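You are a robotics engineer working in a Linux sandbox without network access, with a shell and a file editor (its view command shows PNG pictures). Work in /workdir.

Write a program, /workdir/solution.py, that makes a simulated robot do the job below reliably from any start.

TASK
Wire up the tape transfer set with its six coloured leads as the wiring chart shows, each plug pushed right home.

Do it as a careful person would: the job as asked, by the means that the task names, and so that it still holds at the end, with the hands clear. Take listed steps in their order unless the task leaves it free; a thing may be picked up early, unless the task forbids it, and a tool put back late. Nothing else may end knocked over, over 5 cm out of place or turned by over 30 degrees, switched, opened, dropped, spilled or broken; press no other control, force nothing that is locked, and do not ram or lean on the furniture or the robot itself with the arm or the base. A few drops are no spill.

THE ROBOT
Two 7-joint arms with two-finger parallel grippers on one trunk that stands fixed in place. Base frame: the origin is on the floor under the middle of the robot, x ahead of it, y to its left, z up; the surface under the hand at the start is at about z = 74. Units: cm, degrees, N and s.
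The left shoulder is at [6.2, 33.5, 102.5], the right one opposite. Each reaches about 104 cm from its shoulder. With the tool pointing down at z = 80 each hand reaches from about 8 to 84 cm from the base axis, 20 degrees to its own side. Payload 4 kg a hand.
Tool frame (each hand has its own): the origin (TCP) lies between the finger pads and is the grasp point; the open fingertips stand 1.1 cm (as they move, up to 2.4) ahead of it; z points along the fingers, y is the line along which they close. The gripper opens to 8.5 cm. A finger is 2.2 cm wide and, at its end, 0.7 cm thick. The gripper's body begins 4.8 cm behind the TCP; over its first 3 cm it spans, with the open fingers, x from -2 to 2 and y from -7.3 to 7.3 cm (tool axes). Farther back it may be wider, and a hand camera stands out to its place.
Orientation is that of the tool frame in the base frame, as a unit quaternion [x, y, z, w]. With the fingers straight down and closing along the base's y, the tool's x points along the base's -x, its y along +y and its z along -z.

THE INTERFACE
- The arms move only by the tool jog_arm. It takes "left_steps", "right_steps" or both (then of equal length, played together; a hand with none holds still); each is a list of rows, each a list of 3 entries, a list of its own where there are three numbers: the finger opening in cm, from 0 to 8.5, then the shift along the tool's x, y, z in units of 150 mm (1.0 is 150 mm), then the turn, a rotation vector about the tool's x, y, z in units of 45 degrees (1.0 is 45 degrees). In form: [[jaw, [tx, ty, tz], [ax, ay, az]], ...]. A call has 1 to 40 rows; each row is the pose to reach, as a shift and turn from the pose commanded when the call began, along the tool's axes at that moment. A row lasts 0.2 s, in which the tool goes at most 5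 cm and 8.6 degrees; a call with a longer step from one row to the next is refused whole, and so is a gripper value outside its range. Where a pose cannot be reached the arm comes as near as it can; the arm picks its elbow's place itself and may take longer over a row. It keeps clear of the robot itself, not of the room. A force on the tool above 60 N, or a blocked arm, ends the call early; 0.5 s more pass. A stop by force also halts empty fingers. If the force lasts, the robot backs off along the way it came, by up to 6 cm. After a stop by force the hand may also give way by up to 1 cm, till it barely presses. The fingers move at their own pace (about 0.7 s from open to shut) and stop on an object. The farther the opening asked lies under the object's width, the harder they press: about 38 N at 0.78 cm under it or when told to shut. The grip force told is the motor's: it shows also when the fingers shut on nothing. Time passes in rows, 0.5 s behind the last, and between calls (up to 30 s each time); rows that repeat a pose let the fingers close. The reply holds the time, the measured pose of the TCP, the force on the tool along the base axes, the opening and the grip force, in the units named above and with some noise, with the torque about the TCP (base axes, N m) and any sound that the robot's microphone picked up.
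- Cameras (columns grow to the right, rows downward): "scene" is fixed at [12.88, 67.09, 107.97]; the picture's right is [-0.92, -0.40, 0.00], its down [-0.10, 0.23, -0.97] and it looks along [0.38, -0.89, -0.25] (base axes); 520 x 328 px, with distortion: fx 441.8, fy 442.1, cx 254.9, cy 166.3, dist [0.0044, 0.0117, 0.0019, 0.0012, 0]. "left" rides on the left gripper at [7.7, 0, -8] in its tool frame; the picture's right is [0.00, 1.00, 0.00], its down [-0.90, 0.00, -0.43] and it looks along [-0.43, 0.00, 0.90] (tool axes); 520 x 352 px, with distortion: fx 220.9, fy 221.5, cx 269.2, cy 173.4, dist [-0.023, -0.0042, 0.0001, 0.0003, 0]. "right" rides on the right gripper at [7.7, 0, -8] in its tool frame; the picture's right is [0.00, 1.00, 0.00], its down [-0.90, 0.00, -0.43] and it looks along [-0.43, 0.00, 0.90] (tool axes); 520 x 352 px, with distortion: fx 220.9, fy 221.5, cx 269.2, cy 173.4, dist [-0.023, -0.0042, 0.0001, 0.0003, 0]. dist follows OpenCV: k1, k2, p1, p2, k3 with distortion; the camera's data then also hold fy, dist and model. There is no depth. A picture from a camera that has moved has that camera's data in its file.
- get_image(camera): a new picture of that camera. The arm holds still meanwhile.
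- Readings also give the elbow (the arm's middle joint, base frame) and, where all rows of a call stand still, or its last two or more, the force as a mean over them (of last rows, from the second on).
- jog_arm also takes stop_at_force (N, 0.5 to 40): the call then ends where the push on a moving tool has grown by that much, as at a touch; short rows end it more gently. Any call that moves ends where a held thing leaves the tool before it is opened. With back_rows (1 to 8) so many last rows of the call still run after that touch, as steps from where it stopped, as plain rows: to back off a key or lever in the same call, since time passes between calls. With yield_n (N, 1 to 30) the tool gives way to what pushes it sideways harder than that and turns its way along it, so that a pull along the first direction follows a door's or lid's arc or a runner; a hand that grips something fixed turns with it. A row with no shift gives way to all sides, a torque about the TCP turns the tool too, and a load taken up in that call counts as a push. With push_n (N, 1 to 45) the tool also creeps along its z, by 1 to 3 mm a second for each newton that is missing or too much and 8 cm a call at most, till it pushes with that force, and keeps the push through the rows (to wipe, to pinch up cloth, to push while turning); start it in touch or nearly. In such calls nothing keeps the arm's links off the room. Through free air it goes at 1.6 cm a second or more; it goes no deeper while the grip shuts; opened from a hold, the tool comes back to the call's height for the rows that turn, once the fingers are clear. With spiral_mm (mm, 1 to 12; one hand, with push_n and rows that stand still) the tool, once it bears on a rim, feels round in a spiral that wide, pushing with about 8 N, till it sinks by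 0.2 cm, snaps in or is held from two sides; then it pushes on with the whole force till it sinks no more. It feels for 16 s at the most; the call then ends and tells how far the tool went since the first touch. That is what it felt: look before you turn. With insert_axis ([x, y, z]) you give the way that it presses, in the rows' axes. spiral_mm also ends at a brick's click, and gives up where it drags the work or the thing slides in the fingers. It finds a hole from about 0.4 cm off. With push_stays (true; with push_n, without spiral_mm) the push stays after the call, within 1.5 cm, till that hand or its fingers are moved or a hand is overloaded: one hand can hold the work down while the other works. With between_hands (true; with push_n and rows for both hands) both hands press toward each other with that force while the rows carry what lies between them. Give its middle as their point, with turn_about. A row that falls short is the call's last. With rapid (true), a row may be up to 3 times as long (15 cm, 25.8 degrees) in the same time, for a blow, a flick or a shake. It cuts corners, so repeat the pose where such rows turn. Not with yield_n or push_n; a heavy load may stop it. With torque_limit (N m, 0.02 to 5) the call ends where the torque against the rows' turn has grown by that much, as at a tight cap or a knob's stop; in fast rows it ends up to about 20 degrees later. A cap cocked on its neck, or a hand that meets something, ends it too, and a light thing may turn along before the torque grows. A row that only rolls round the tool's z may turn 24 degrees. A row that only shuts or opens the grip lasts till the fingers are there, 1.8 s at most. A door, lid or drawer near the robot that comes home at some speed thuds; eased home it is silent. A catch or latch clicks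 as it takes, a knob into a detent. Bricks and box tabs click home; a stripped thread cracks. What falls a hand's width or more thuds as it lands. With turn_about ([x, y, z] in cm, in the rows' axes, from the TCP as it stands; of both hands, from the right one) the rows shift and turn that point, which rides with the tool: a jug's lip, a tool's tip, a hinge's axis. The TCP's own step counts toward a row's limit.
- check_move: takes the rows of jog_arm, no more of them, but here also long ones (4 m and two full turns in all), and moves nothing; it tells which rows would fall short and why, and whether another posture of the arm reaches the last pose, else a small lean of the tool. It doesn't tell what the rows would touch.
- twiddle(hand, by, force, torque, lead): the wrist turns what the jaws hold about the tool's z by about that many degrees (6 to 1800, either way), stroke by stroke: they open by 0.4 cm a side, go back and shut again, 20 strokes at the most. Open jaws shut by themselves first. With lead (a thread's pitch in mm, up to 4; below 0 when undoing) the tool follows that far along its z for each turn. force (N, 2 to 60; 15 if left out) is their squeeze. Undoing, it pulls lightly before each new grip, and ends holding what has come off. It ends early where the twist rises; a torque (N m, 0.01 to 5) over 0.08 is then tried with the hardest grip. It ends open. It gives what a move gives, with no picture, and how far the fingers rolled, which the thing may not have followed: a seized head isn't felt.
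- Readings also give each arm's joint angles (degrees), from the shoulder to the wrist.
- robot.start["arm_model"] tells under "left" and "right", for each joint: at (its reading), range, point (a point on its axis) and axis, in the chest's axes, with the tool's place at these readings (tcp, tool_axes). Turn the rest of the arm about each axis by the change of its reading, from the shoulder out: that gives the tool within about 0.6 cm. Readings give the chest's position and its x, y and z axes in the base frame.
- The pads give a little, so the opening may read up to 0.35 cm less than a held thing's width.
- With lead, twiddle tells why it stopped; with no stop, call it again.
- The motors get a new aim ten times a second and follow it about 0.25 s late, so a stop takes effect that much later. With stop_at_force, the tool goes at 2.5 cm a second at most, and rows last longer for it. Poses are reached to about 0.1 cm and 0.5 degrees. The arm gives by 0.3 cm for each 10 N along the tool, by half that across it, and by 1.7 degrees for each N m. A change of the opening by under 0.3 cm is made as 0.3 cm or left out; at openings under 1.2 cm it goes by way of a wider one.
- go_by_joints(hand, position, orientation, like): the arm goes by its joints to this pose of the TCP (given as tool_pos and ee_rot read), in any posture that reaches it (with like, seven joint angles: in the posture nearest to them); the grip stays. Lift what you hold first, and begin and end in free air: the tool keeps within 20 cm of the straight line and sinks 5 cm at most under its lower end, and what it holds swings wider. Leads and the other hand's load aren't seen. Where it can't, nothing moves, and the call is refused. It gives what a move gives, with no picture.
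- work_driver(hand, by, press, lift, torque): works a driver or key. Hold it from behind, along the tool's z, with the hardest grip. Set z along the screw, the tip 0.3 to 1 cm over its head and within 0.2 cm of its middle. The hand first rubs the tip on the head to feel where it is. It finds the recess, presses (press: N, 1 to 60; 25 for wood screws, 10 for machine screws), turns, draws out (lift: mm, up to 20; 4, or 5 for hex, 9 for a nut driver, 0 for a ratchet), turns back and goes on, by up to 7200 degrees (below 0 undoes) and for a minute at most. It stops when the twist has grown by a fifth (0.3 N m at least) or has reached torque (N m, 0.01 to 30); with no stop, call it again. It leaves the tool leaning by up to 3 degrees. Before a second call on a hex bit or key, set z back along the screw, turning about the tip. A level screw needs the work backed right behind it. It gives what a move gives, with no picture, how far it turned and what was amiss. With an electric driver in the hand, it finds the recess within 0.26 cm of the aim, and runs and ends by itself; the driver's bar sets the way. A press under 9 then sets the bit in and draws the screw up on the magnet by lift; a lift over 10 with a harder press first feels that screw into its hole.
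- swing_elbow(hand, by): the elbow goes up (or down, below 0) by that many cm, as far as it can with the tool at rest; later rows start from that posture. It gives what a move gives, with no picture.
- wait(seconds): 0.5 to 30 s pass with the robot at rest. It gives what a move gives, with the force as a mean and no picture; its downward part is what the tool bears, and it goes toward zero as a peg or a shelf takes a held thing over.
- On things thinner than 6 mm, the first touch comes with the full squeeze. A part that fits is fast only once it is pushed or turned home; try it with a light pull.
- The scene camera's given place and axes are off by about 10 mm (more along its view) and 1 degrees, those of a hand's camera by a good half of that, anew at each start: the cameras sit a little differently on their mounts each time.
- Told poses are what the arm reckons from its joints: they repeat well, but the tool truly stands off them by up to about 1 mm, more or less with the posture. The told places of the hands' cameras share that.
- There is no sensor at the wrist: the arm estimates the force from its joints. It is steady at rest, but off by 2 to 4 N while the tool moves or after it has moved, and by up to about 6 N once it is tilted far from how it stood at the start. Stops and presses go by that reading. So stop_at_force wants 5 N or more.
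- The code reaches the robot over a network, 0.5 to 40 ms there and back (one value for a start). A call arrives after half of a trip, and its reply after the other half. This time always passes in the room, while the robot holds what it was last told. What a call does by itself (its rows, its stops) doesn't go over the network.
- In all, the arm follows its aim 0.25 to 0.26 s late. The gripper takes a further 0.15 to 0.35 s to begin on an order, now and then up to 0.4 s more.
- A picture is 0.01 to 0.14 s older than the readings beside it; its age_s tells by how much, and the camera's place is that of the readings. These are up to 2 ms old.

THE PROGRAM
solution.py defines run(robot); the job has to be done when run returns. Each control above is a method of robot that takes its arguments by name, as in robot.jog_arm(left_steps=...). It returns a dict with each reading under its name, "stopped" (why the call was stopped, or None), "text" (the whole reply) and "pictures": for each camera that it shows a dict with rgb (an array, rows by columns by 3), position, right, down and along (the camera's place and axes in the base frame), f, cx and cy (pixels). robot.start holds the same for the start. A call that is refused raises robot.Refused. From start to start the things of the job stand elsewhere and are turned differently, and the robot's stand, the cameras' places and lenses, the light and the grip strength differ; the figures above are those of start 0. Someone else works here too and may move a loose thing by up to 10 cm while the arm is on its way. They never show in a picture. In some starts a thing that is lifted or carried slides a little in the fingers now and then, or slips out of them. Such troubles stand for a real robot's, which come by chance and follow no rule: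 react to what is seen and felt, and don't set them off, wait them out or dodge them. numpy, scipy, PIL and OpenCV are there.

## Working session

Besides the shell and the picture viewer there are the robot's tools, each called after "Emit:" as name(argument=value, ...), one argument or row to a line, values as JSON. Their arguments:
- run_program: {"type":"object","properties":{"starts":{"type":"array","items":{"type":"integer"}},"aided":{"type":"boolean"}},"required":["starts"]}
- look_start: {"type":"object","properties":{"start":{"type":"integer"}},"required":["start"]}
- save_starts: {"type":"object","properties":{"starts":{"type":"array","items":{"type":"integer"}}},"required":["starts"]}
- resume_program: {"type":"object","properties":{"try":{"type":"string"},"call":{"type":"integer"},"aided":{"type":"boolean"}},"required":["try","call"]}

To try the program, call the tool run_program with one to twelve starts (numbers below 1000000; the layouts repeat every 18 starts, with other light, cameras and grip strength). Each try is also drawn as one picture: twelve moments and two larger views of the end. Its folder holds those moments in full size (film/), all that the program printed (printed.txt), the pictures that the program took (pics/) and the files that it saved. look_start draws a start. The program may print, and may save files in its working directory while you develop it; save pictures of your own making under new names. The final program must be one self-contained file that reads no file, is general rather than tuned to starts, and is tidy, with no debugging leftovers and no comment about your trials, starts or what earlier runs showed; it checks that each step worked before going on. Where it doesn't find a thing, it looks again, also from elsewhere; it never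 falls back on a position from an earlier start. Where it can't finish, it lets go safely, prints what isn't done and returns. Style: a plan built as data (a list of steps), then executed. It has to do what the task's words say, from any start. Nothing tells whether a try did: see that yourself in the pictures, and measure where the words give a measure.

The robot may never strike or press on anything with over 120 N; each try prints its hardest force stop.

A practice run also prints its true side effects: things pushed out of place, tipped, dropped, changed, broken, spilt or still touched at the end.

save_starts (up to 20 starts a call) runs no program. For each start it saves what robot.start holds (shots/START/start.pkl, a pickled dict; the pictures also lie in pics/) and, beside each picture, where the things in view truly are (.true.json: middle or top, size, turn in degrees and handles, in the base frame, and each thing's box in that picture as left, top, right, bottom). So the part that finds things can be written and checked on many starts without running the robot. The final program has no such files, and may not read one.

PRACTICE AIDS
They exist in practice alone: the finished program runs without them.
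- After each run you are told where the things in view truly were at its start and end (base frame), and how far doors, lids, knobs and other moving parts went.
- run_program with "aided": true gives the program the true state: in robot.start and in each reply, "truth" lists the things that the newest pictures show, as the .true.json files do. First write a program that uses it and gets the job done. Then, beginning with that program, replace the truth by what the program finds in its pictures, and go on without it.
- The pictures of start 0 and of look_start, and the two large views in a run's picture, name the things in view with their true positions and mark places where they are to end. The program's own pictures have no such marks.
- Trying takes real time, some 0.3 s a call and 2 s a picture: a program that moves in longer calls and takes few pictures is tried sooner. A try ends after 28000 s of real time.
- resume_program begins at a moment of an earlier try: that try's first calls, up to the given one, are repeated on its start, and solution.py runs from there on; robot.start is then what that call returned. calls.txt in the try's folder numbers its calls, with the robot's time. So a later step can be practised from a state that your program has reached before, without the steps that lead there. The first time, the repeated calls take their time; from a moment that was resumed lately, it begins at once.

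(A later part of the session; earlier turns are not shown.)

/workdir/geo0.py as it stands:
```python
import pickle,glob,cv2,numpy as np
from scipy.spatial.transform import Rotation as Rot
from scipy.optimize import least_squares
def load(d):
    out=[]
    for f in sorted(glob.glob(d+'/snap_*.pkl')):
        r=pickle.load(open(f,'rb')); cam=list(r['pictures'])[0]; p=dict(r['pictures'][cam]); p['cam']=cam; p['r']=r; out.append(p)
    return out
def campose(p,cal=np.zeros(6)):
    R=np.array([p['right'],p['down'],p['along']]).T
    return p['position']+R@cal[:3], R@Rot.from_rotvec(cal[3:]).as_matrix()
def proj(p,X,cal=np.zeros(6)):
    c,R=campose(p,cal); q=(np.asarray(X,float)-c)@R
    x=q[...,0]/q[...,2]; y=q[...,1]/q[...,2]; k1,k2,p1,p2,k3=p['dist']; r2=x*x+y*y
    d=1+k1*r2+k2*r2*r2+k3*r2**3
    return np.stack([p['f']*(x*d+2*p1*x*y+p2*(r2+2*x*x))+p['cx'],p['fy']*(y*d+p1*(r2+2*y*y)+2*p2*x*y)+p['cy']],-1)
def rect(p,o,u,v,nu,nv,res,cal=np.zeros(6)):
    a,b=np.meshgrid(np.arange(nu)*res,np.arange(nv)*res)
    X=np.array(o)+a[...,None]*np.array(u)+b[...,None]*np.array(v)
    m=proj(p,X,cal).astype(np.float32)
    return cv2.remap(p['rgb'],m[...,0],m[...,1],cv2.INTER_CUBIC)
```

Emit:
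resume_program(
  try="runs/005_start0",
  call=9,
  aided=true,
)

```text
start 0: the program ran to its end; ended at 53 s after 29 calls; force stops 0; side effects: vt yellow lead a is still touched; picture: runs/007_start0/film.png
truly, at the start (base frame, cm): yellow lead middle [42.8, -9.7, 74.4]; yellow plug middle [39.1, 14.1, 74.6], turned 8.0 degrees; yellow plug middle [46.4, -33.6, 74.6], turned -171.0 degrees; white lead middle [21.2, -18.5, 74.3]; white plug middle [20.3, 5.6, 74.6], turned 2.0 degrees; white plug middle [21.9, -42.6, 74.6], turned -178.0 degrees; red lead middle [30.6, -13.1, 74.3]; red plug middle [26.9, 10.8, 74.6], turned 9.0 degrees; red plug middle [34.0, -37.0, 74.6], turned -171.0 degrees; grey lead middle [42.6, -19.6, 74.3]; grey plug middle [44.4, 4.5, 74.5], turned -4.0 degrees; grey plug middle [40.9, -43.6, 74.5], turned 176.0 degrees; green lead middle [31.0, -32.4, 74.2]; green plug middle [27.2, -8.4, 74.5], turned 15.0 degrees; green plug middle [33.4, -56.7, 74.5], turned -175.0 degrees; blue lead middle [36.8, -20.4, 74.2]
truly, at the end (base frame, cm): yellow lead middle [41.2, -9.4, 75.2]; yellow plug middle [47.5, 8.1, 78.0], turned -90.0 degrees; yellow plug middle [46.1, -32.5, 74.6], turned -166.0 degrees; white lead middle [21.2, -18.5, 74.3]; white plug middle [20.3, 5.6, 74.6], turned 2.0 degrees; white plug middle [21.9, -42.6, 74.6], turned -178.0 degrees; red lead middle [30.6, -13.1, 74.3]; red plug middle [26.9, 10.8, 74.6], turned 9.0 degrees; red plug middle [34.0, -37.0, 74.6], turned -171.0 degrees; grey lead middle [42.6, -19.6, 74.3]; grey plug middle [44.4, 4.5, 74.5], turned -4.0 degrees; grey plug middle [40.9, -43.6, 74.5], turned 176.0 degrees; green lead middle [31.0, -32.4, 74.2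]; green plug middle [27.2, -8.4, 74.5], turned 15.0 degrees; green plug middle [33.4, -56.7, 74.5], turned -175.0 degrees; blue lead middle [36.8, -20.4, 74.2]
 90)] [] t 30.0 rt 1.7
l [48.94  8.07 80.08] err [-1.2  -0.09 -0.26] [ 0.3  1.4 -0.2] F [-22.2, 0.1, 1.9] w 1.18 37.9 [([49.7, 8.1, 78.0], -90.0, 90)] [] t 31.1 rt 1.4
l [49.26  8.11 80.08] err [-1.08 -0.05 -0.3 ] [ 0.3  1.4 -0.5] F [-18.0, 0.9, 1.7] w 1.18 37.3 [([50.1, 8.1, 78.0], -90.0, 90)] ['heard: snap'] t 32.4 rt 1.9
probe
l [49.27  8.09 80.09] err [-0.39 -0.02  0.01] [0.2 0.2 0.1] F [-7.5, 1.4, 3.2] w 1.18 38.5 [([50.1, 8.1, 78.0], -90.0, 90)] [] t 33.9 rt 1.8
l [49.35  8.08 80.11] err [-1.11 -0.03  0.03] [ 0.5  0.8 -0.1] F [-20.2, 2.3, 5.4] w 1.18 37.0 [([50.1, 8.1, 78.0], -90.0, 89)] [] t 35.4 rt 2.1
l [49.33  8.08 80.08] err [-0.33 -0.03  0.  ] [0.2 0.2 0.1] F [-7.7, 1.0, 1.4] w 1.18 37.9 [([50.1, 8.1, 78.0], -90.0, 90)] [] t 37.0 rt 1.8
l [49.33  8.1  80.08] err [-0.33 -0.31  0.  ] [ 0.   0.2 -0.1] F [-6.7, -2.5, 0.5] w 1.18 38.0 [([50.1, 8.1, 78.0], -90.0, 90)] [] t 38.3 rt 1.6
l [49.34  8.08 80.09] err [-0.32  0.27  0.01] [0.3 0.3 0.2] F [-7.5, 3.3, 3.1] w 1.18 38.0 [([50.1, 8.1, 78.0], -90.0, 90)] [] t 39.8 rt 1.7
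l [49.34  8.09 80.09] err [-0.32 -0.02  0.01] [0.1 0.3 0. ] F [-7.3, 0.3, 2.6] w 1.18 37.5 [([50.1, 8.1, 78.0], -90.0, 90)] [] t 41.0 rt 1.7
l [49.34  8.09 80.09] err [-0.32 -0.02 -0.14] [ 0.   0.5 -0.1] F [-6.7, -0.2, 0.7] w 1.18 37.8 [([50.1, 8.1, 78.0], -90.0, 90)] [] t 42.1 rt 1.2
l [49.33  8.09 80.08] err [-0.33 -0.02  0.15] [ 0.   0.3 -0.1] F [-7.9, 0.5, 4.2] w 1.18 38.2 [([50.1, 8.1, 78.0], -90.0, 90)] [] t 43.4 rt 1.5
l [49.34  8.09 80.09] err [-0.32 -0.02  0.01] [ 0.   0.3 -0.1] F [-7.2, 0.2, 2.5] w 1.18 37.5 [([50.1, 8.1, 78.0], -90.0, 90)] [] t 44.5 rt 1.3
l [49.31  8.11 80.04] err [ 0.45  0.   -0.04] [-0.2 -0.4 -0. ] F [7.6, -1.3, -2.5] w 1.18 37.5 [([50.1, 8.1, 78.0], -90.0, 91)] [] t 46.1 rt 2.1
l [49.3   8.11 80.03] err [ 0.84  0.   -0.05] [-0.4 -0.7  0.1] F [12.9, -1.5, -4.2] w 1.18 38.2 [([50.1, 8.1, 78.0], -90.0, 91)] [] t 47.4 rt 2.0
l [48.97  8.11 80.03] err [ 0.91  0.   -0.05] [-0.4 -0.8  0.1] F [15.2, -0.9, -4.5] w 1.15 37.6 [([49.8, 8.1, 78.0], -90.0, 91)] [] t 48.8 rt 2.4
l [47.66  8.08 80.08] err [ 0.   -0.03  0.  ] [ 0.  -0.  -0.1] F [-1.4, -1.9, -0.4] w 1.15 38.1 [([48.5, 8.1, 78.0], -90.0, 89)] ['heard: pop'] t 50.1 rt 2.4
l [47.15  8.11 80.08] err [-0.01  0.    0.  ] [ 0.  -0.  -0.1] F [0.4, 0.8, 0.9] w 1.15 37.8 [([48.0, 8.1, 78.0], -90.0, 89)] [] t 51.4 rt 2.4
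l [46.67  8.09 80.07] err [ 0.01 -0.02 -0.01] [ 0.  -0.  -0.1] F [0.9, 1.0, 1.4] w 1.15 38.6 [([47.5, 8.1, 78.0], -90.0, 89)] [] t 52.8 rt 2.5
```

```bash
cd /workdir; sed -e 's/ rt .*//; s/  */ /g; s/the commanded pose is now the measured one//' runs/007_start0/printed.txt | head -22
```

```text
l [47.72 8.13 80.06] err [-0.01 -0.01 0.03] [ 0. -0. 0.] F [-2.5, 0.7, -0.4] w 1.18 38.4 [([48.6, 8.1, 78.0], -89.0, 90)] [] t 17.3
l [47.53 8.05 80.08] err [-0.01 -0.07 0.02] [0.1 0.1 0.1] F [-0.6, -0.5, 1.1] w 1.18 37.4 [([48.4, 8.1, 78.0], -89.0, 90)] [] t 18.2
l [48.09 8.03 80.08] err [-0.05 -0.09 0.02] [0.1 0.1 0.1] F [-1.3, 0.7, 0.2] w 1.18 37.6 [([48.9, 8.1, 78.0], -89.0, 90)] [] t 19.8
l [48.35 8.07 80.07] err [ 0.01 -0.05 0.01] [0.1 0.1 0.2] F [-0.8, 0.5, 1.7] w 1.18 38.1 [([49.2, 8.1, 78.0], -90.0, 90)] [] t 20.9
l [48.43 8.1 80.09] err [-0.11 -0.03 -0. ] [0.1 0.2 0.2] F [-4.3, 0.1, 1.6] w 1.18 37.5 [([49.3, 8.1, 78.0], -90.0, 90)] [] t 22.1
l [48.52 8.1 80.09] err [-0.22 -0.03 -0.04] [0.1 0.3 0.2] F [-5.7, -0.2, 1.5] w 1.18 36.9 [([49.3, 8.1, 78.0], -90.0, 90)] [] t 23.2
l [48.59 8.14 80.09] err [-0.35 0.02 -0.07] [ 0. 0.3 -0.3] F [-7.3, 0.9, 1.1] w 1.18 37.8 [([49.4, 8.1, 78.0], -90.0, 90)] [] t 24.3
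l [48.62 8.1 80.09] err [-0.52 -0.04 -0.09] [ 0.2 0.4 -0.4] F [-9.4, 0.3, 0.4] w 1.18 37.5 [([49.5, 8.1, 78.0], -90.0, 90)] [] t 25.4
l [48.73 8.08 80.08] err [-0.61 -0.07 -0.11] [ 0.1 0.4 -0.3] F [-11.0, 0.5, 0.1] w 1.18 38.0 [([49.6, 8.1, 78.0], -90.0, 90)] [] t 26.6
l [48.77 8.08 80.09] err [-0.77 -0.08 -0.1 ] [ 0.1 0.7 -0.3] F [-14.4, -0.2, 2.5] w 1.18 38.0 [([49.6, 8.1, 78.0], -90.0, 90)] [] t 27.7
l [48.82 8.09 80.11] err [-0.92 -0.06 -0.13] [ 0.1 1.2 -0.4] F [-16.5, -0.3, 1.3] w 1.18 38.0 [([49.6, 8.1, 78.0], -90.0, 89)] [] t 28.9
l [48.87 8.07 80.08] err [-1.07 -0.08 -0.18] [ 0.1 1.1 -0.2] F [-19.8, 0.5, 3.8] w 1.18 37.5 [([49.7, 8.1, 78.0], -90.0, 90)] [] t 30.0
l [48.94 8.07 80.08] err [-1.2 -0.09 -0.26] [ 0.3 1.4 -0.2] F [-22.2, 0.1, 1.9] w 1.18 37.9 [([49.7, 8.1, 78.0], -90.0, 90)] [] t 31.1
l [49.26 8.11 80.08] err [-1.08 -0.05 -0.3 ] [ 0.3 1.4 -0.5] F [-18.0, 0.9, 1.7] w 1.18 37.3 [([50.1, 8.1, 78.0], -90.0, 90)] ['heard: snap'] t 32.4
probe
l [49.27 8.09 80.09] err [-0.39 -0.02 0.01] [0.2 0.2 0.1] F [-7.5, 1.4, 3.2] w 1.18 38.5 [([50.1, 8.1, 78.0], -90.0, 90)] [] t 33.9
l [49.35 8.08 80.11] err [-1.11 -0.03 0.03] [ 0.5 0.8 -0.1] F [-20.2, 2.3, 5.4] w 1.18 37.0 [([50.1, 8.1, 78.0], -90.0, 89)] [] t 35.4
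l [49.33 8.08 80.08] err [-0.33 -0.03 0. ] [0.2 0.2 0.1] F [-7.7, 1.0, 1.4] w 1.18 37.9 [([50.1, 8.1, 78.0], -90.0, 90)] [] t 37.0
l [49.33 8.1 80.08] err [-0.33 -0.31 0. ] [ 0. 0.2 -0.1] F [-6.7, -2.5, 0.5] w 1.18 38.0 [([50.1, 8.1, 78.0], -90.0, 90)] [] t 38.3
l [49.34 8.08 80.09] err [-0.32 0.27 0.01] [0.3 0.3 0.2] F [-7.5, 3.3, 3.1] w 1.18 38.0 [([50.1, 8.1, 78.0], -90.0, 90)] [] t 39.8
l [49.34 8.09 80.09] err [-0.32 -0.02 0.01] [0.1 0.3 0. ] F [-7.3, 0.3, 2.6] w 1.18 37.5 [([50.1, 8.1, 78.0], -90.0, 90)] [] t 41.0
l [49.34 8.09 80.09] err [-0.32 -0.02 -0.14] [ 0. 0.5 -0.1] F [-6.7, -0.2, 0.7] w 1.18 37.8 [([50.1, 8.1, 78.0], -90.0, 90)] [] t 42.1
```

```bash
cd /workdir; cat > kin0.py <<'E'
import numpy as np,pickle
from scipy.spatial.transform import Rotation as Rot
def fk(m,q,chest):
    R=np.eye(3); t=np.zeros(3); P=[];A=[]
    for i in range(7):
        p=R@np.array(m['point'][i])+t; a=R@np.array(m['axis'][i]); a/=np.linalg.norm(a)
        P.append(p+chest);A.append(a)
        Q=Rot.from_rotvec(a*np.radians(q[i]-m['at'][i])).as_matrix()
        R=Q@R; t=Q@(t-p)+p
    return R@np.array(m['tcp'])+t+chest, R@np.array(m['tool_axes']).T, np.array(P),np.array(A)
def jac(p,P,A): return np.vstack([np.cross(A,p-P).T,A.T])
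E
python3 - <<'E'
from kin0 import *
np.set_printoptions(precision=3,suppress=True,linewidth=160)
st=pickle.load(open('shots/0/start.pkl','rb')); m=st['arm_model']['left']; ch=np.array(st['chest position'])
log=pickle.load(open('runs/007_start0/log.pkl','rb'))
rows=[];ys=[];D=[];W=[]
for h,p,R,r in log:
    q=r['left_joint angles']; t,Q,P,A=fk(m,q,ch)
    pm=np.array(r['left_tool_pos']); Qm=Rot.from_quat(r['left_ee_rot']).as_matrix()
    J=jac(t,P,A); w=np.r_[r['left_force'],np.array(r['left_ft_torque'])*100]
    d=np.r_[pm-p,Rot.from_matrix(Qm@R.T).as_rotvec()]
    print(t-pm,q,d[:3],np.degrees(d[3:]),w)
    D.append(d);W.append(w)
    tau=J.T@w; S=np.diag([1,1,1,30,30,30])
    rows.append(S@J*tau); ys.append(S@d)
from scipy.optimize import nnls
c,_=nnls(np.vstack(rows),np.concatenate(ys)); print('k Nm/rad',1/(c*100+1e-12)); print((np.vstack(rows)@c-np.concatenate(ys)).reshape(-1,6).std(0))
D=np.array(D);W=np.array(W)
K=np.linalg.lstsq(np.c_[D[:,:3],np.ones(len(D))],W[:,:3],rcond=None)[0]; print(K); print(np.linalg.inv(K[:3]))
E
```

```text
[ 0.044 -0.054  0.047] [28.2, 37.1, -11.6, 110.5, 38.9, 25.8, 108.9] [-0.01 -0.01  0.03] [ 0.    -0.015  0.   ] [ -2.5   0.7  -0.4 -10.  -41.    5. ]
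[ 0.026 -0.022  0.027] [28.5, 37.0, -11.5, 110.7, 38.9, 25.8, 108.6] [-0.008 -0.066  0.021] [0.099 0.053 0.129] [-0.6 -0.5  1.1  4.  -7.  -1. ]
[ 0.02   0.042 -0.046] [27.8, 37.5, -11.9, 109.8, 38.8, 26.3, 109.3] [-0.048 -0.086  0.021] [0.099 0.068 0.129] [ -1.3   0.7   0.2 -24.  -40.   12. ]
[-0.056  0.04  -0.038] [27.4, 37.6, -12.1, 109.6, 38.7, 26.3, 109.7] [ 0.012 -0.046  0.011] [0.054 0.116 0.203] [ -0.8   0.5   1.7 -10.  -22.   -5. ]
[-0.012  0.001 -0.032] [27.2, 37.7, -12.3, 109.3, 38.6, 26.6, 110.0] [-0.108 -0.026 -0.003] [0.059 0.163 0.169] [ -4.3   0.1   1.6   3.  -32.    3. ]
[ 0.021  0.018 -0.037] [26.9, 37.8, -12.5, 109.1, 38.5, 26.7, 110.4] [-0.218 -0.028 -0.035] [0.059 0.324 0.169] [ -5.7  -0.2   1.5   3.  -21.    8. ]
[0.071 0.046 0.009] [26.7, 37.7, -12.5, 109.3, 38.9, 26.3, 110.6] [-0.348  0.016 -0.065] [ 0.006  0.323 -0.3  ] [ -7.3   0.9   1.1 -22.   -2.    0. ]
[ 0.061  0.057 -0.047] [27.1, 37.9, -12.3, 108.9, 38.7, 26.9, 110.3] [-0.518 -0.042 -0.087] [ 0.164  0.376 -0.371] [ -9.4   0.3   0.4 -11.  -20.    2. ]
[ 0.018 -0.05   0.016] [26.8, 37.9, -12.6, 108.8, 38.6, 26.8, 110.4] [-0.608 -0.068 -0.105] [ 0.12   0.423 -0.308] [-11.    0.5   0.1 -14.  -13.   -5. ]
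[ 0.1   -0.001  0.021] [26.5, 38.0, -12.8, 108.5, 38.3, 27.1, 110.7] [-0.768 -0.078 -0.097] [ 0.119  0.698 -0.308] [-14.4  -0.2   2.5   2.   -1.   -2. ]
[0.123 0.008 0.032] [26.0, 38.1, -13.3, 108.2, 38.1, 27.5, 111.3] [-0.918 -0.064 -0.127] [ 0.134  1.245 -0.422] [-16.5  -0.3   1.3  -9.   -7.   -5. ]
[-0.005  0.018 -0.032] [26.9, 38.0, -12.4, 108.7, 38.7, 26.8, 110.1] [-1.068 -0.078 -0.183] [ 0.1    1.108 -0.16 ] [-19.8   0.5   3.8  11.    8.    4. ]
[0.065 0.015 0.011] [26.5, 38.2, -12.9, 108.1, 38.4, 27.6, 110.9] [-1.198 -0.088 -0.259] [ 0.339  1.387 -0.196] [-22.2   0.1   1.9  -2.    0.   16. ]
[ 0.013 -0.037  0.   ] [26.0, 38.3, -13.1, 108.0, 38.5, 27.2, 111.4] [-1.078 -0.05  -0.297] [ 0.321  1.365 -0.548] [-18.    0.9   1.7  -9.    8.    5. ]
[0.05  0.066 0.004] [26.0, 38.4, -13.2, 107.7, 38.5, 27.8, 111.3] [-0.39 -0.02  0.01] [0.213 0.227 0.143] [ -7.5   1.4   3.2 -14.  -11.    5. ]
[ 0.041 -0.076  0.003] [25.2, 38.8, -14.3, 106.7, 37.7, 29.1, 112.6] [-1.11 -0.03  0.03] [ 0.472  0.794 -0.054] [-20.2   2.3   5.4   0.   -6.   12. ]
[ 0.049 -0.045  0.016] [25.9, 38.5, -13.4, 107.5, 38.5, 27.9, 111.4] [-0.33 -0.03  0.  ] [0.213 0.227 0.143] [ -7.7   1.    1.4  -3.  -21.    9. ]
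[0.022 0.022 0.014] [25.5, 38.4, -13.6, 107.8, 38.6, 27.5, 111.6] [-0.33 -0.31  0.  ] [ 0.016  0.227 -0.114] [ -6.7  -2.5   0.5  -9.  -17.    5. ]
[ 0.08   0.    -0.008] [25.7, 38.6, -13.6, 107.3, 38.4, 28.2, 111.5] [-0.32  0.27  0.01] [0.327 0.34  0.158] [ -7.5   3.3   3.1  18.  -13.   13. ]
[ 0.018  0.068 -0.065] [25.4, 38.6, -13.8, 107.5, 38.5, 28.0, 111.8] [-0.32 -0.02  0.01] [0.115 0.34  0.015] [ -7.3   0.3   2.6  12.  -10.   11. ]
[-0.007  0.054 -0.065] [25.3, 38.6, -13.9, 107.5, 38.4, 28.0, 111.9] [-0.32 -0.02 -0.14] [ 0.016  0.454 -0.114] [-6.7 -0.2  0.7 11.  -9.  10. ]
[0.046 0.017 0.001] [25.5, 38.5, -13.7, 107.6, 38.6, 27.8, 111.6] [-0.33 -0.02  0.15] [ 0.016  0.341 -0.114] [ -7.9   0.5   4.2  12.  -13.   11. ]
[0.072 0.001 0.027] [25.4, 38.5, -13.8, 107.5, 38.5, 27.9, 111.8] [-0.32 -0.02  0.01] [ 0.016  0.341 -0.114] [ -7.2   0.2   2.5  12.  -10.   10. ]
[ 0.037  0.05  -0.008] [26.2, 38.2, -12.7, 108.5, 39.4, 26.4, 110.4] [ 0.45  0.   -0.04] [-0.228 -0.355 -0.03 ] [  7.6  -1.3  -2.5   8.  -22.   -1. ]
[0.004 0.035 0.042] [26.7, 38.0, -12.2, 108.9, 39.9, 25.9, 109.7] [ 0.84  0.   -0.05] [-0.358 -0.695  0.069] [ 12.9  -1.5  -4.2   5.  -35.   -5. ]
[-0.034 -0.062  0.041] [27.3, 37.7, -11.8, 109.6, 40.2, 25.3, 108.9] [ 0.91  0.   -0.05] [-0.358 -0.809  0.069] [ 15.2  -0.9  -4.5   6.  -31.  -10. ]
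[ 0.    -0.022  0.022] [27.6, 37.1, -12.4, 110.7, 39.7, 25.8, 108.8] [ 0.   -0.03  0.  ] [ 0.015 -0.    -0.114] [ -1.4  -1.9  -0.4  31.  -39.   -3. ]
[ 0.027  0.023 -0.025] [28.1, 36.8, -12.1, 111.5, 40.0, 25.4, 108.0] [-0.01  0.    0.  ] [ 0.015 -0.    -0.114] [ 0.4  0.8  0.9 -7.   4.   0. ]
[-0.051 -0.044  0.017] [28.8, 36.4, -11.8, 112.3, 40.2, 25.0, 107.2] [ 0.01 -0.02 -0.01] [ 0.015 -0.    -0.114] [  0.9   1.    1.4 -10.   14.   -1. ]
k Nm/rad [1.000e+12 1.000e+12 3.460e+02 8.494e+02 3.841e+02 2.144e+02 1.081e+02]
[0.06  0.058 0.108 0.055 0.074 0.079]
[[17.659 -1.546 -4.526]
 [-1.684  9.87   4.43 ]
 [-3.681  3.734 13.591]
 [-1.165  0.26   0.542]]
[[ 0.061  0.002  0.02 ]
 [ 0.003  0.116 -0.037]
 [ 0.016 -0.031  0.089]]
```

Emit:
save_starts(
  starts=[18,19,20,21,22,23,24,25,26,27,28,29,30,31,32,33,34,35],
)

```text
shots/18: start.pkl, pics/000_scene.true.json, pics/000_right.true.json, pics/000_left.true.json
shots/19: start.pkl, pics/000_scene.true.json, pics/000_right.true.json, pics/000_left.true.json
shots/20: start.pkl, pics/000_scene.true.json, pics/000_right.true.json, pics/000_left.true.json
shots/21: start.pkl, pics/000_scene.true.json, pics/000_right.true.json, pics/000_left.true.json
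shots/22: start.pkl, pics/000_scene.true.json, pics/000_right.true.json, pics/000_left.true.json
shots/23: start.pkl, pics/000_scene.true.json, pics/000_right.true.json, pics/000_left.true.json
shots/24: start.pkl, pics/000_scene.true.json, pics/000_right.true.json, pics/000_left.true.json
shots/25: start.pkl, pics/000_scene.true.json, pics/000_right.true.json, pics/000_left.true.json
shots/26: start.pkl, pics/000_scene.true.json, pics/000_right.true.json, pics/000_left.true.json
shots/27: start.pkl, pics/000_scene.true.json, pics/000_right.true.json, pics/000_left.true.json
shots/28: start.pkl, pics/000_scene.true.json, pics/000_right.true.json, pics/000_left.true.json
shots/29: start.pkl, pics/000_scene.true.json, pics/000_right.true.json, pics/000_left.true.json
shots/30: start.pkl, pics/000_scene.true.json, pics/000_right.true.json, pics/000_left.true.json
shots/31: start.pkl, pics/000_scene.true.json, pics/000_right.true.json, pics/000_left.true.json
shots/32: start.pkl, pics/000_scene.true.json, pics/000_right.true.json, pics/000_left.true.json
shots/33: start.pkl, pics/000_scene.true.json, pics/000_right.true.json, pics/000_left.true.json
shots/34: start.pkl, pics/000_scene.true.json, pics/000_right.true.json, pics/000_left.true.json
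shots/35: start.pkl, pics/000_scene.true.json, pics/000_right.true.json, pics/000_left.true.json
```

```bash
cd /workdir; cat > t1.py <<'E'
from geo0 import *
import json,time
from scipy import ndimage as ndi
Y=dict(iV=11.8,iL=8.4,iR=5,oV=0,oL=-3.4,oR=-6.8,cV=-12.6,cL=-16,cR=-19.4,cP=-23.6,cS=-27.6,cD=-31.3,mP=-40.5,mS=-45.5,dD=-56)
col=dict(V='y',L='w',R='r',S='g',D='b',P=None)
def maps(rgb):
    a=cv2.GaussianBlur(rgb.astype(np.float32),(0,0),0.7); r,g,b=a.transpose(2,0,1); s=a.sum(2)/3+25
    m=dict(y=(np.minimum(r,g)-b)/s,r=(r-np.maximum(g,b)*1.3)/s,g=(g-np.maximum(r,b))/s*1.5,b=(b-np.maximum(r,g))/s)
    l=a.min(2); m['w']=(l-cv2.GaussianBlur(l,(0,0),3))/s*2
    return {k:np.clip(v,0,0.6) for k,v in m.items()}
def find(p):
    M=maps(p['rgb']); xs=np.arange(40,82,.25); ys=np.arange(-75,55,.25)
    X=np.stack(np.broadcast_arrays(xs[:,None],ys[None],78.),-1); uv=proj(p,X).astype(np.float32)
    c,R=campose(p); q=(X-c)@R; ok=(np.hypot(q[...,0],q[...,1])<1.6*q[...,2])
    G={k:cv2.remap(m,uv[...,0],uv[...,1],cv2.INTER_LINEAR)*ok for k,m in M.items()}
    G={k:g-np.maximum(np.roll(g,7,1),np.roll(g,-7,1)) for k,g in G.items()}
    best=None
    for yaw in np.arange(-6,6.1,1):
        S=0
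        for n,y in Y.items():
            if col[n[1]]: S=S+np.roll(G[col[n[1]]],(round(y*np.sin(np.radians(yaw))*4),-round(y*4)),(0,1))
        i,j=np.unravel_index(S.argmax(),S.shape)
        if best is None or S[i,j]>best[0]: best=(round(float(S[i,j]),2),float(xs[i]),float(ys[j]),float(yaw))
    return best
for s in range(36):
    st=pickle.load(open(f'shots/{s}/start.pkl','rb'))
    r=[find(st['pictures'][c]) for c in('left','right')]
    th={}
    for c in('scene','left','right'):
        for t in json.load(open(f'shots/{s}/pics/000_{c}.true.json'))['things']:
            th[(t['name'],tuple(t['centre']))]=t
    b=max(r)
    out=[]
    for k,t in sorted(th.items()):
        if 'lead' in k[0]:
            e=sorted({tuple(c) for c in t['corners']},key=lambda c:-c[1])
            out.append(k[0][:3]+' '+'/'.join('%d,%d'%(round(b[1]-c[0]),round(c[1]-b[2])) for c in e))
    print(s,r,' '.join(out), st['pictures']['left']['f'])
E
python3 t1.py
```

```text
0 [(4.85, 51.25, 7.75, 0.0), (2.05, 50.75, 8.0, 0.0)] blu 14,-6/15,-50 gre 23,-18/18,-62 gre 7,-5/10,-49 red 24,1/18,-43 whi 31,-4/29,-48 yel 12,4/5,-39 220.9
1 [(4.04, 52.0, 17.5, 0.0), (4.54, 51.0, 17.75, 0.0)] blu 14,-10/17,-53 gre 24,-14/25,-58 gre 4,-13/5,-57 red 16,0/13,-44 whi 26,0/17,-41 yel 15,10/11,-33 220.9
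2 [(5.08, 56.25, 18.0, 0.0), (5.35, 57.0, 19.5, 0.0)] blu 15,-8/13,-52 gre 17,2/18,-42 gre 2,-11/4,-55 red 8,3/10,-41 whi 23,-2/26,-46 yel 2,0/8,-44 220.9
3 [(6.39, 67.5, 23.0, -1.0), (5.84, 66.25, 23.0, -1.0)] blu 18,-4/12,-48 gre 24,-17/12,-59 gre 3,-4/6,-48 red 19,2/22,-42 whi 27,2/31,-41 yel 5,3/10,-41 220.9
4 [(6.27, 56.25, 12.75, 0.0), (5.33, 56.75, 13.5, 0.0)] blu 17,-11/12,-54 gre 29,-16/22,-60 gre 5,-12/7,-56 red 24,6/18,-37 whi 26,-1/20,-44 yel 13,-3/11,-47 220.9
5 [(6.07, 52.0, 8.5, 0.0), (1.46, 75.5, -3.5, 2.0)] blu 13,-16/9,-59 gre 26,-15/14,-58 gre 9,-8/7,-52 red 16,6/20,-38 whi 30,-2/21,-44 yel 7,-1/11,-45 220.9
6 [(6.78, 61.75, 18.0, 1.0), (5.16, 62.0, 17.0, -1.0)] blu 18,-15/12,-59 gre 22,-13/20,-57 gre 4,0/3,-44 red 21,1/19,-43 whi 29,-2/29,-46 yel 3,10/12,-33 220.9
7 [(6.55, 61.5, 23.25, 0.0), (6.68, 61.75, 23.25, -1.0)] blu 21,-13/21,-13/14,-54 gre 18,-6/27,-49 gre 7,-12/7,-56 red 15,3/12,-40 whi 24,8/30,-36 yel 10,-4/20,-46 220.9
8 [(6.29, 56.5, 13.25, 0.0), (4.83, 56.25, 13.75, 0.0)] blu 15,-13/16,-57 gre 23,-14/22,-58 gre 7,-2/9,-46 red 13,-3/12,-47 whi 30,-4/18,-46 yel 9,5/11,-39 220.9
9 [(6.14, 65.75, 8.0, 0.0), (4.81, 66.5, 7.75, -1.0)] blu 12,-7/12,-51 gre 25,-8/19,-51 gre 5,-3/4,-47 red 24,7/18,-37 whi 27,0/22,-44 yel 15,6/12,-38 220.9
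10 [(7.04, 66.5, 18.25, 0.0), (6.42, 66.0, 17.75, 1.0)] blu 14,-10/16,-54 gre 18,-16/9,-58 gre 2,-5/4,-49 red 24,6/23,-38 whi 30,4/28,-40 yel 14,5/4,-38 220.9
11 [(4.99, 61.25, 8.25, 1.0), (2.89, 62.25, 7.25, -1.0)] blu 2,-15/4,-59 gre 25,-15/28,-59 gre 3,-4/6,-48 red 19,-6/18,-50 whi 26,6/30,-38 yel 15,-2/12,-46 220.9
12 [(4.85, 51.75, 28.25, 0.0), (6.36, 51.0, 27.0, 0.0)] blu 14,-15/8,-58 gre 22,-14/19,-58 gre 3,-2/11,-45 red 20,8/26,-35 whi 15,1/30,-38 yel 4,6/2,-38 220.9
13 [(5.47, 56.75, 18.75, 0.0), (6.16, 56.0, 18.25, 0.0)] blu 9,-16/4,-59 gre 24,-14/22,-58 gre 6,-6/9,-49 red 18,1/18,-43 whi 25,0/21,-44 yel 9,3/6,-41 220.9
14 [(6.27, 66.0, 28.0, 0.0), (3.47, 65.5, 25.25, -2.0)] blu 12,-10/16,-54 gre 17,-4/12,-47 gre 6,-4/3,-48 red 16,7/18,-37 whi 23,4/26,-39 yel 8,4/10,-40 220.9
15 [(6.15, 56.75, 24.25, 0.0), (6.69, 57.0, 22.75, 0.0)] blu 5,2/2,-42 gre 31,3/25,-41 gre 4,-13/4,-57 red 8,10/18,-33 whi 28,-8/17,-51 yel 15,10/11,-33 220.9
16 [(6.36, 56.25, 27.75, 1.0), (6.76, 56.0, 27.5, 0.0)] blu 4,7/15,-36 gre 24,-16/22,-60 gre 9,0/7,-44 red 10,8/19,-35 whi 13,-3/19,-46 yel 14,6/11,-38 220.9
17 [(4.41, 57.5, 7.75, 0.0), (4.19, 57.5, 7.25, 0.0)] blu 18,-16/8,-59 gre 20,1/23,-43 gre 8,-5/4,-48 red 25,10/19,-33 whi 29,-6/31,-49 yel 15,4/9,-40 220.9
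18 [(5.09, 51.75, 7.75, 0.0), (4.64, 51.0, 8.0, 0.0)] blu 14,-6/15,-50 gre 24,-18/19,-62 gre 8,-5/11,-49 red 25,1/18,-43 whi 31,-4/30,-48 yel 12,4/6,-39 220.9
19 [(6.28, 50.0, 17.75, 0.0), (3.45, 52.0, 17.75, 0.0)] blu 12,-10/16,-53 gre 23,-14/24,-58 gre 4,-13/4,-57 red 15,0/12,-44 whi 25,0/16,-41 yel 14,10/10,-33 220.9
20 [(6.36, 56.75, 18.5, 0.0), (4.39, 57.25, 17.75, 0.0)] blu 15,-7/12,-51 gre 16,3/17,-41 gre 1,-10/4,-54 red 8,4/10,-40 whi 23,-1/26,-45 yel 2,1/7,-43 220.9
21 [(5.36, 66.5, 22.5, 0.0), (6.3, 66.5, 23.25, 0.0)] blu 17,-5/11,-48 gre 23,-17/11,-59 gre 2,-5/5,-48 red 18,2/21,-42 whi 26,2/30,-42 yel 4,2/9,-41 220.9
22 [(6.24, 57.0, 13.25, 0.0), (6.36, 55.5, 12.25, 0.0)] blu 16,-10/11,-54 gre 29,-16/21,-59 gre 5,-11/6,-55 red 23,7/17,-37 whi 25,0/19,-44 yel 12,-2/11,-46 220.9
23 [(6.55, 51.0, 6.75, 0.0), (3.05, 52.25, 8.5, 1.0)] blu 12,-14/8,-57 gre 25,-14/13,-56 gre 8,-6/6,-50 red 16,8/19,-36 whi 30,0/20,-43 yel 6,1/10,-43 220.9
24 [(6.47, 62.0, 17.75, 1.0), (5.05, 61.75, 17.5, 0.0)] blu 18,-15/13,-58 gre 23,-13/21,-57 gre 4,0/4,-44 red 21,1/19,-43 whi 29,-2/29,-46 yel 3,10/12,-33 220.9
25 [(6.35, 61.25, 22.0, 0.0), (6.53, 61.25, 22.25, 0.0)] blu 21,-12/20,-12/14,-53 gre 17,-5/27,-48 gre 7,-11/7,-55 red 14,4/11,-39 whi 24,9/30,-35 yel 9,-3/19,-45 220.9
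26 [(4.23, 56.5, 12.25, -1.0), (6.37, 57.0, 13.5, 0.0)] blu 16,-13/16,-57 gre 23,-14/22,-58 gre 8,-2/10,-46 red 13,-3/13,-47 whi 30,-4/19,-46 yel 9,4/12,-40 220.9
27 [(6.81, 66.75, 8.25, 0.0), (5.97, 65.5, 7.75, 0.0)] blu 13,-7/13,-51 gre 26,-8/20,-52 gre 6,-3/5,-47 red 25,7/19,-37 whi 28,0/23,-44 yel 16,5/13,-39 220.9
28 [(6.89, 66.25, 18.0, 0.0), (6.56, 67.25, 18.0, 0.0)] blu 14,-10/15,-54 gre 18,-16/9,-58 gre 2,-4/4,-48 red 24,7/23,-37 whi 30,5/28,-39 yel 13,6/3,-37 220.9
29 [(5.68, 61.0, 8.25, 0.0), (6.38, 61.25, 8.0, 0.0)] blu 2,-15/4,-58 gre 25,-15/28,-59 gre 3,-4/6,-48 red 19,-6/18,-50 whi 26,6/30,-37 yel 15,-2/12,-46 220.9
30 [(4.05, 51.0, 27.75, 0.0), (3.66, 51.25, 27.25, 0.0)] blu 14,-16/8,-59 gre 22,-15/19,-58 gre 3,-2/11,-45 red 20,8/26,-36 whi 15,0/30,-39 yel 4,6/2,-38 220.9
31 [(5.09, 56.0, 18.25, 0.0), (4.56, 57.0, 17.25, 0.0)] blu 9,-16/4,-59 gre 24,-14/22,-58 gre 6,-6/9,-49 red 18,1/18,-43 whi 25,0/21,-44 yel 9,3/6,-41 220.9
32 [(6.14, 66.0, 28.0, 0.0), (5.89, 65.75, 29.0, 0.0)] blu 12,-10/16,-54 gre 17,-4/12,-47 gre 6,-4/3,-48 red 16,7/18,-37 whi 23,4/26,-39 yel 8,4/10,-40 220.9
33 [(5.17, 56.0, 22.75, -1.0), (5.48, 56.0, 24.0, 1.0)] blu 4,1/1,-43 gre 30,2/24,-42 gre 3,-14/3,-58 red 7,8/17,-34 whi 27,-10/16,-52 yel 14,9/10,-34 220.9
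34 [(5.35, 56.25, 28.5, 1.0), (4.14, 56.75, 28.75, 2.0)] blu 4,6/15,-37 gre 25,-16/23,-60 gre 9,-2/7,-45 red 10,7/19,-36 whi 13,-4/19,-47 yel 15,5/11,-38 220.9
35 [(5.74, 56.75, 8.25, -1.0), (5.59, 56.25, 7.5, 0.0)] blu 17,-17/7,-60 gre 20,0/23,-43 gre 7,-5/4,-49 red 24,10/19,-34 whi 28,-6/30,-50 yel 14,3/9,-41 220.9
```

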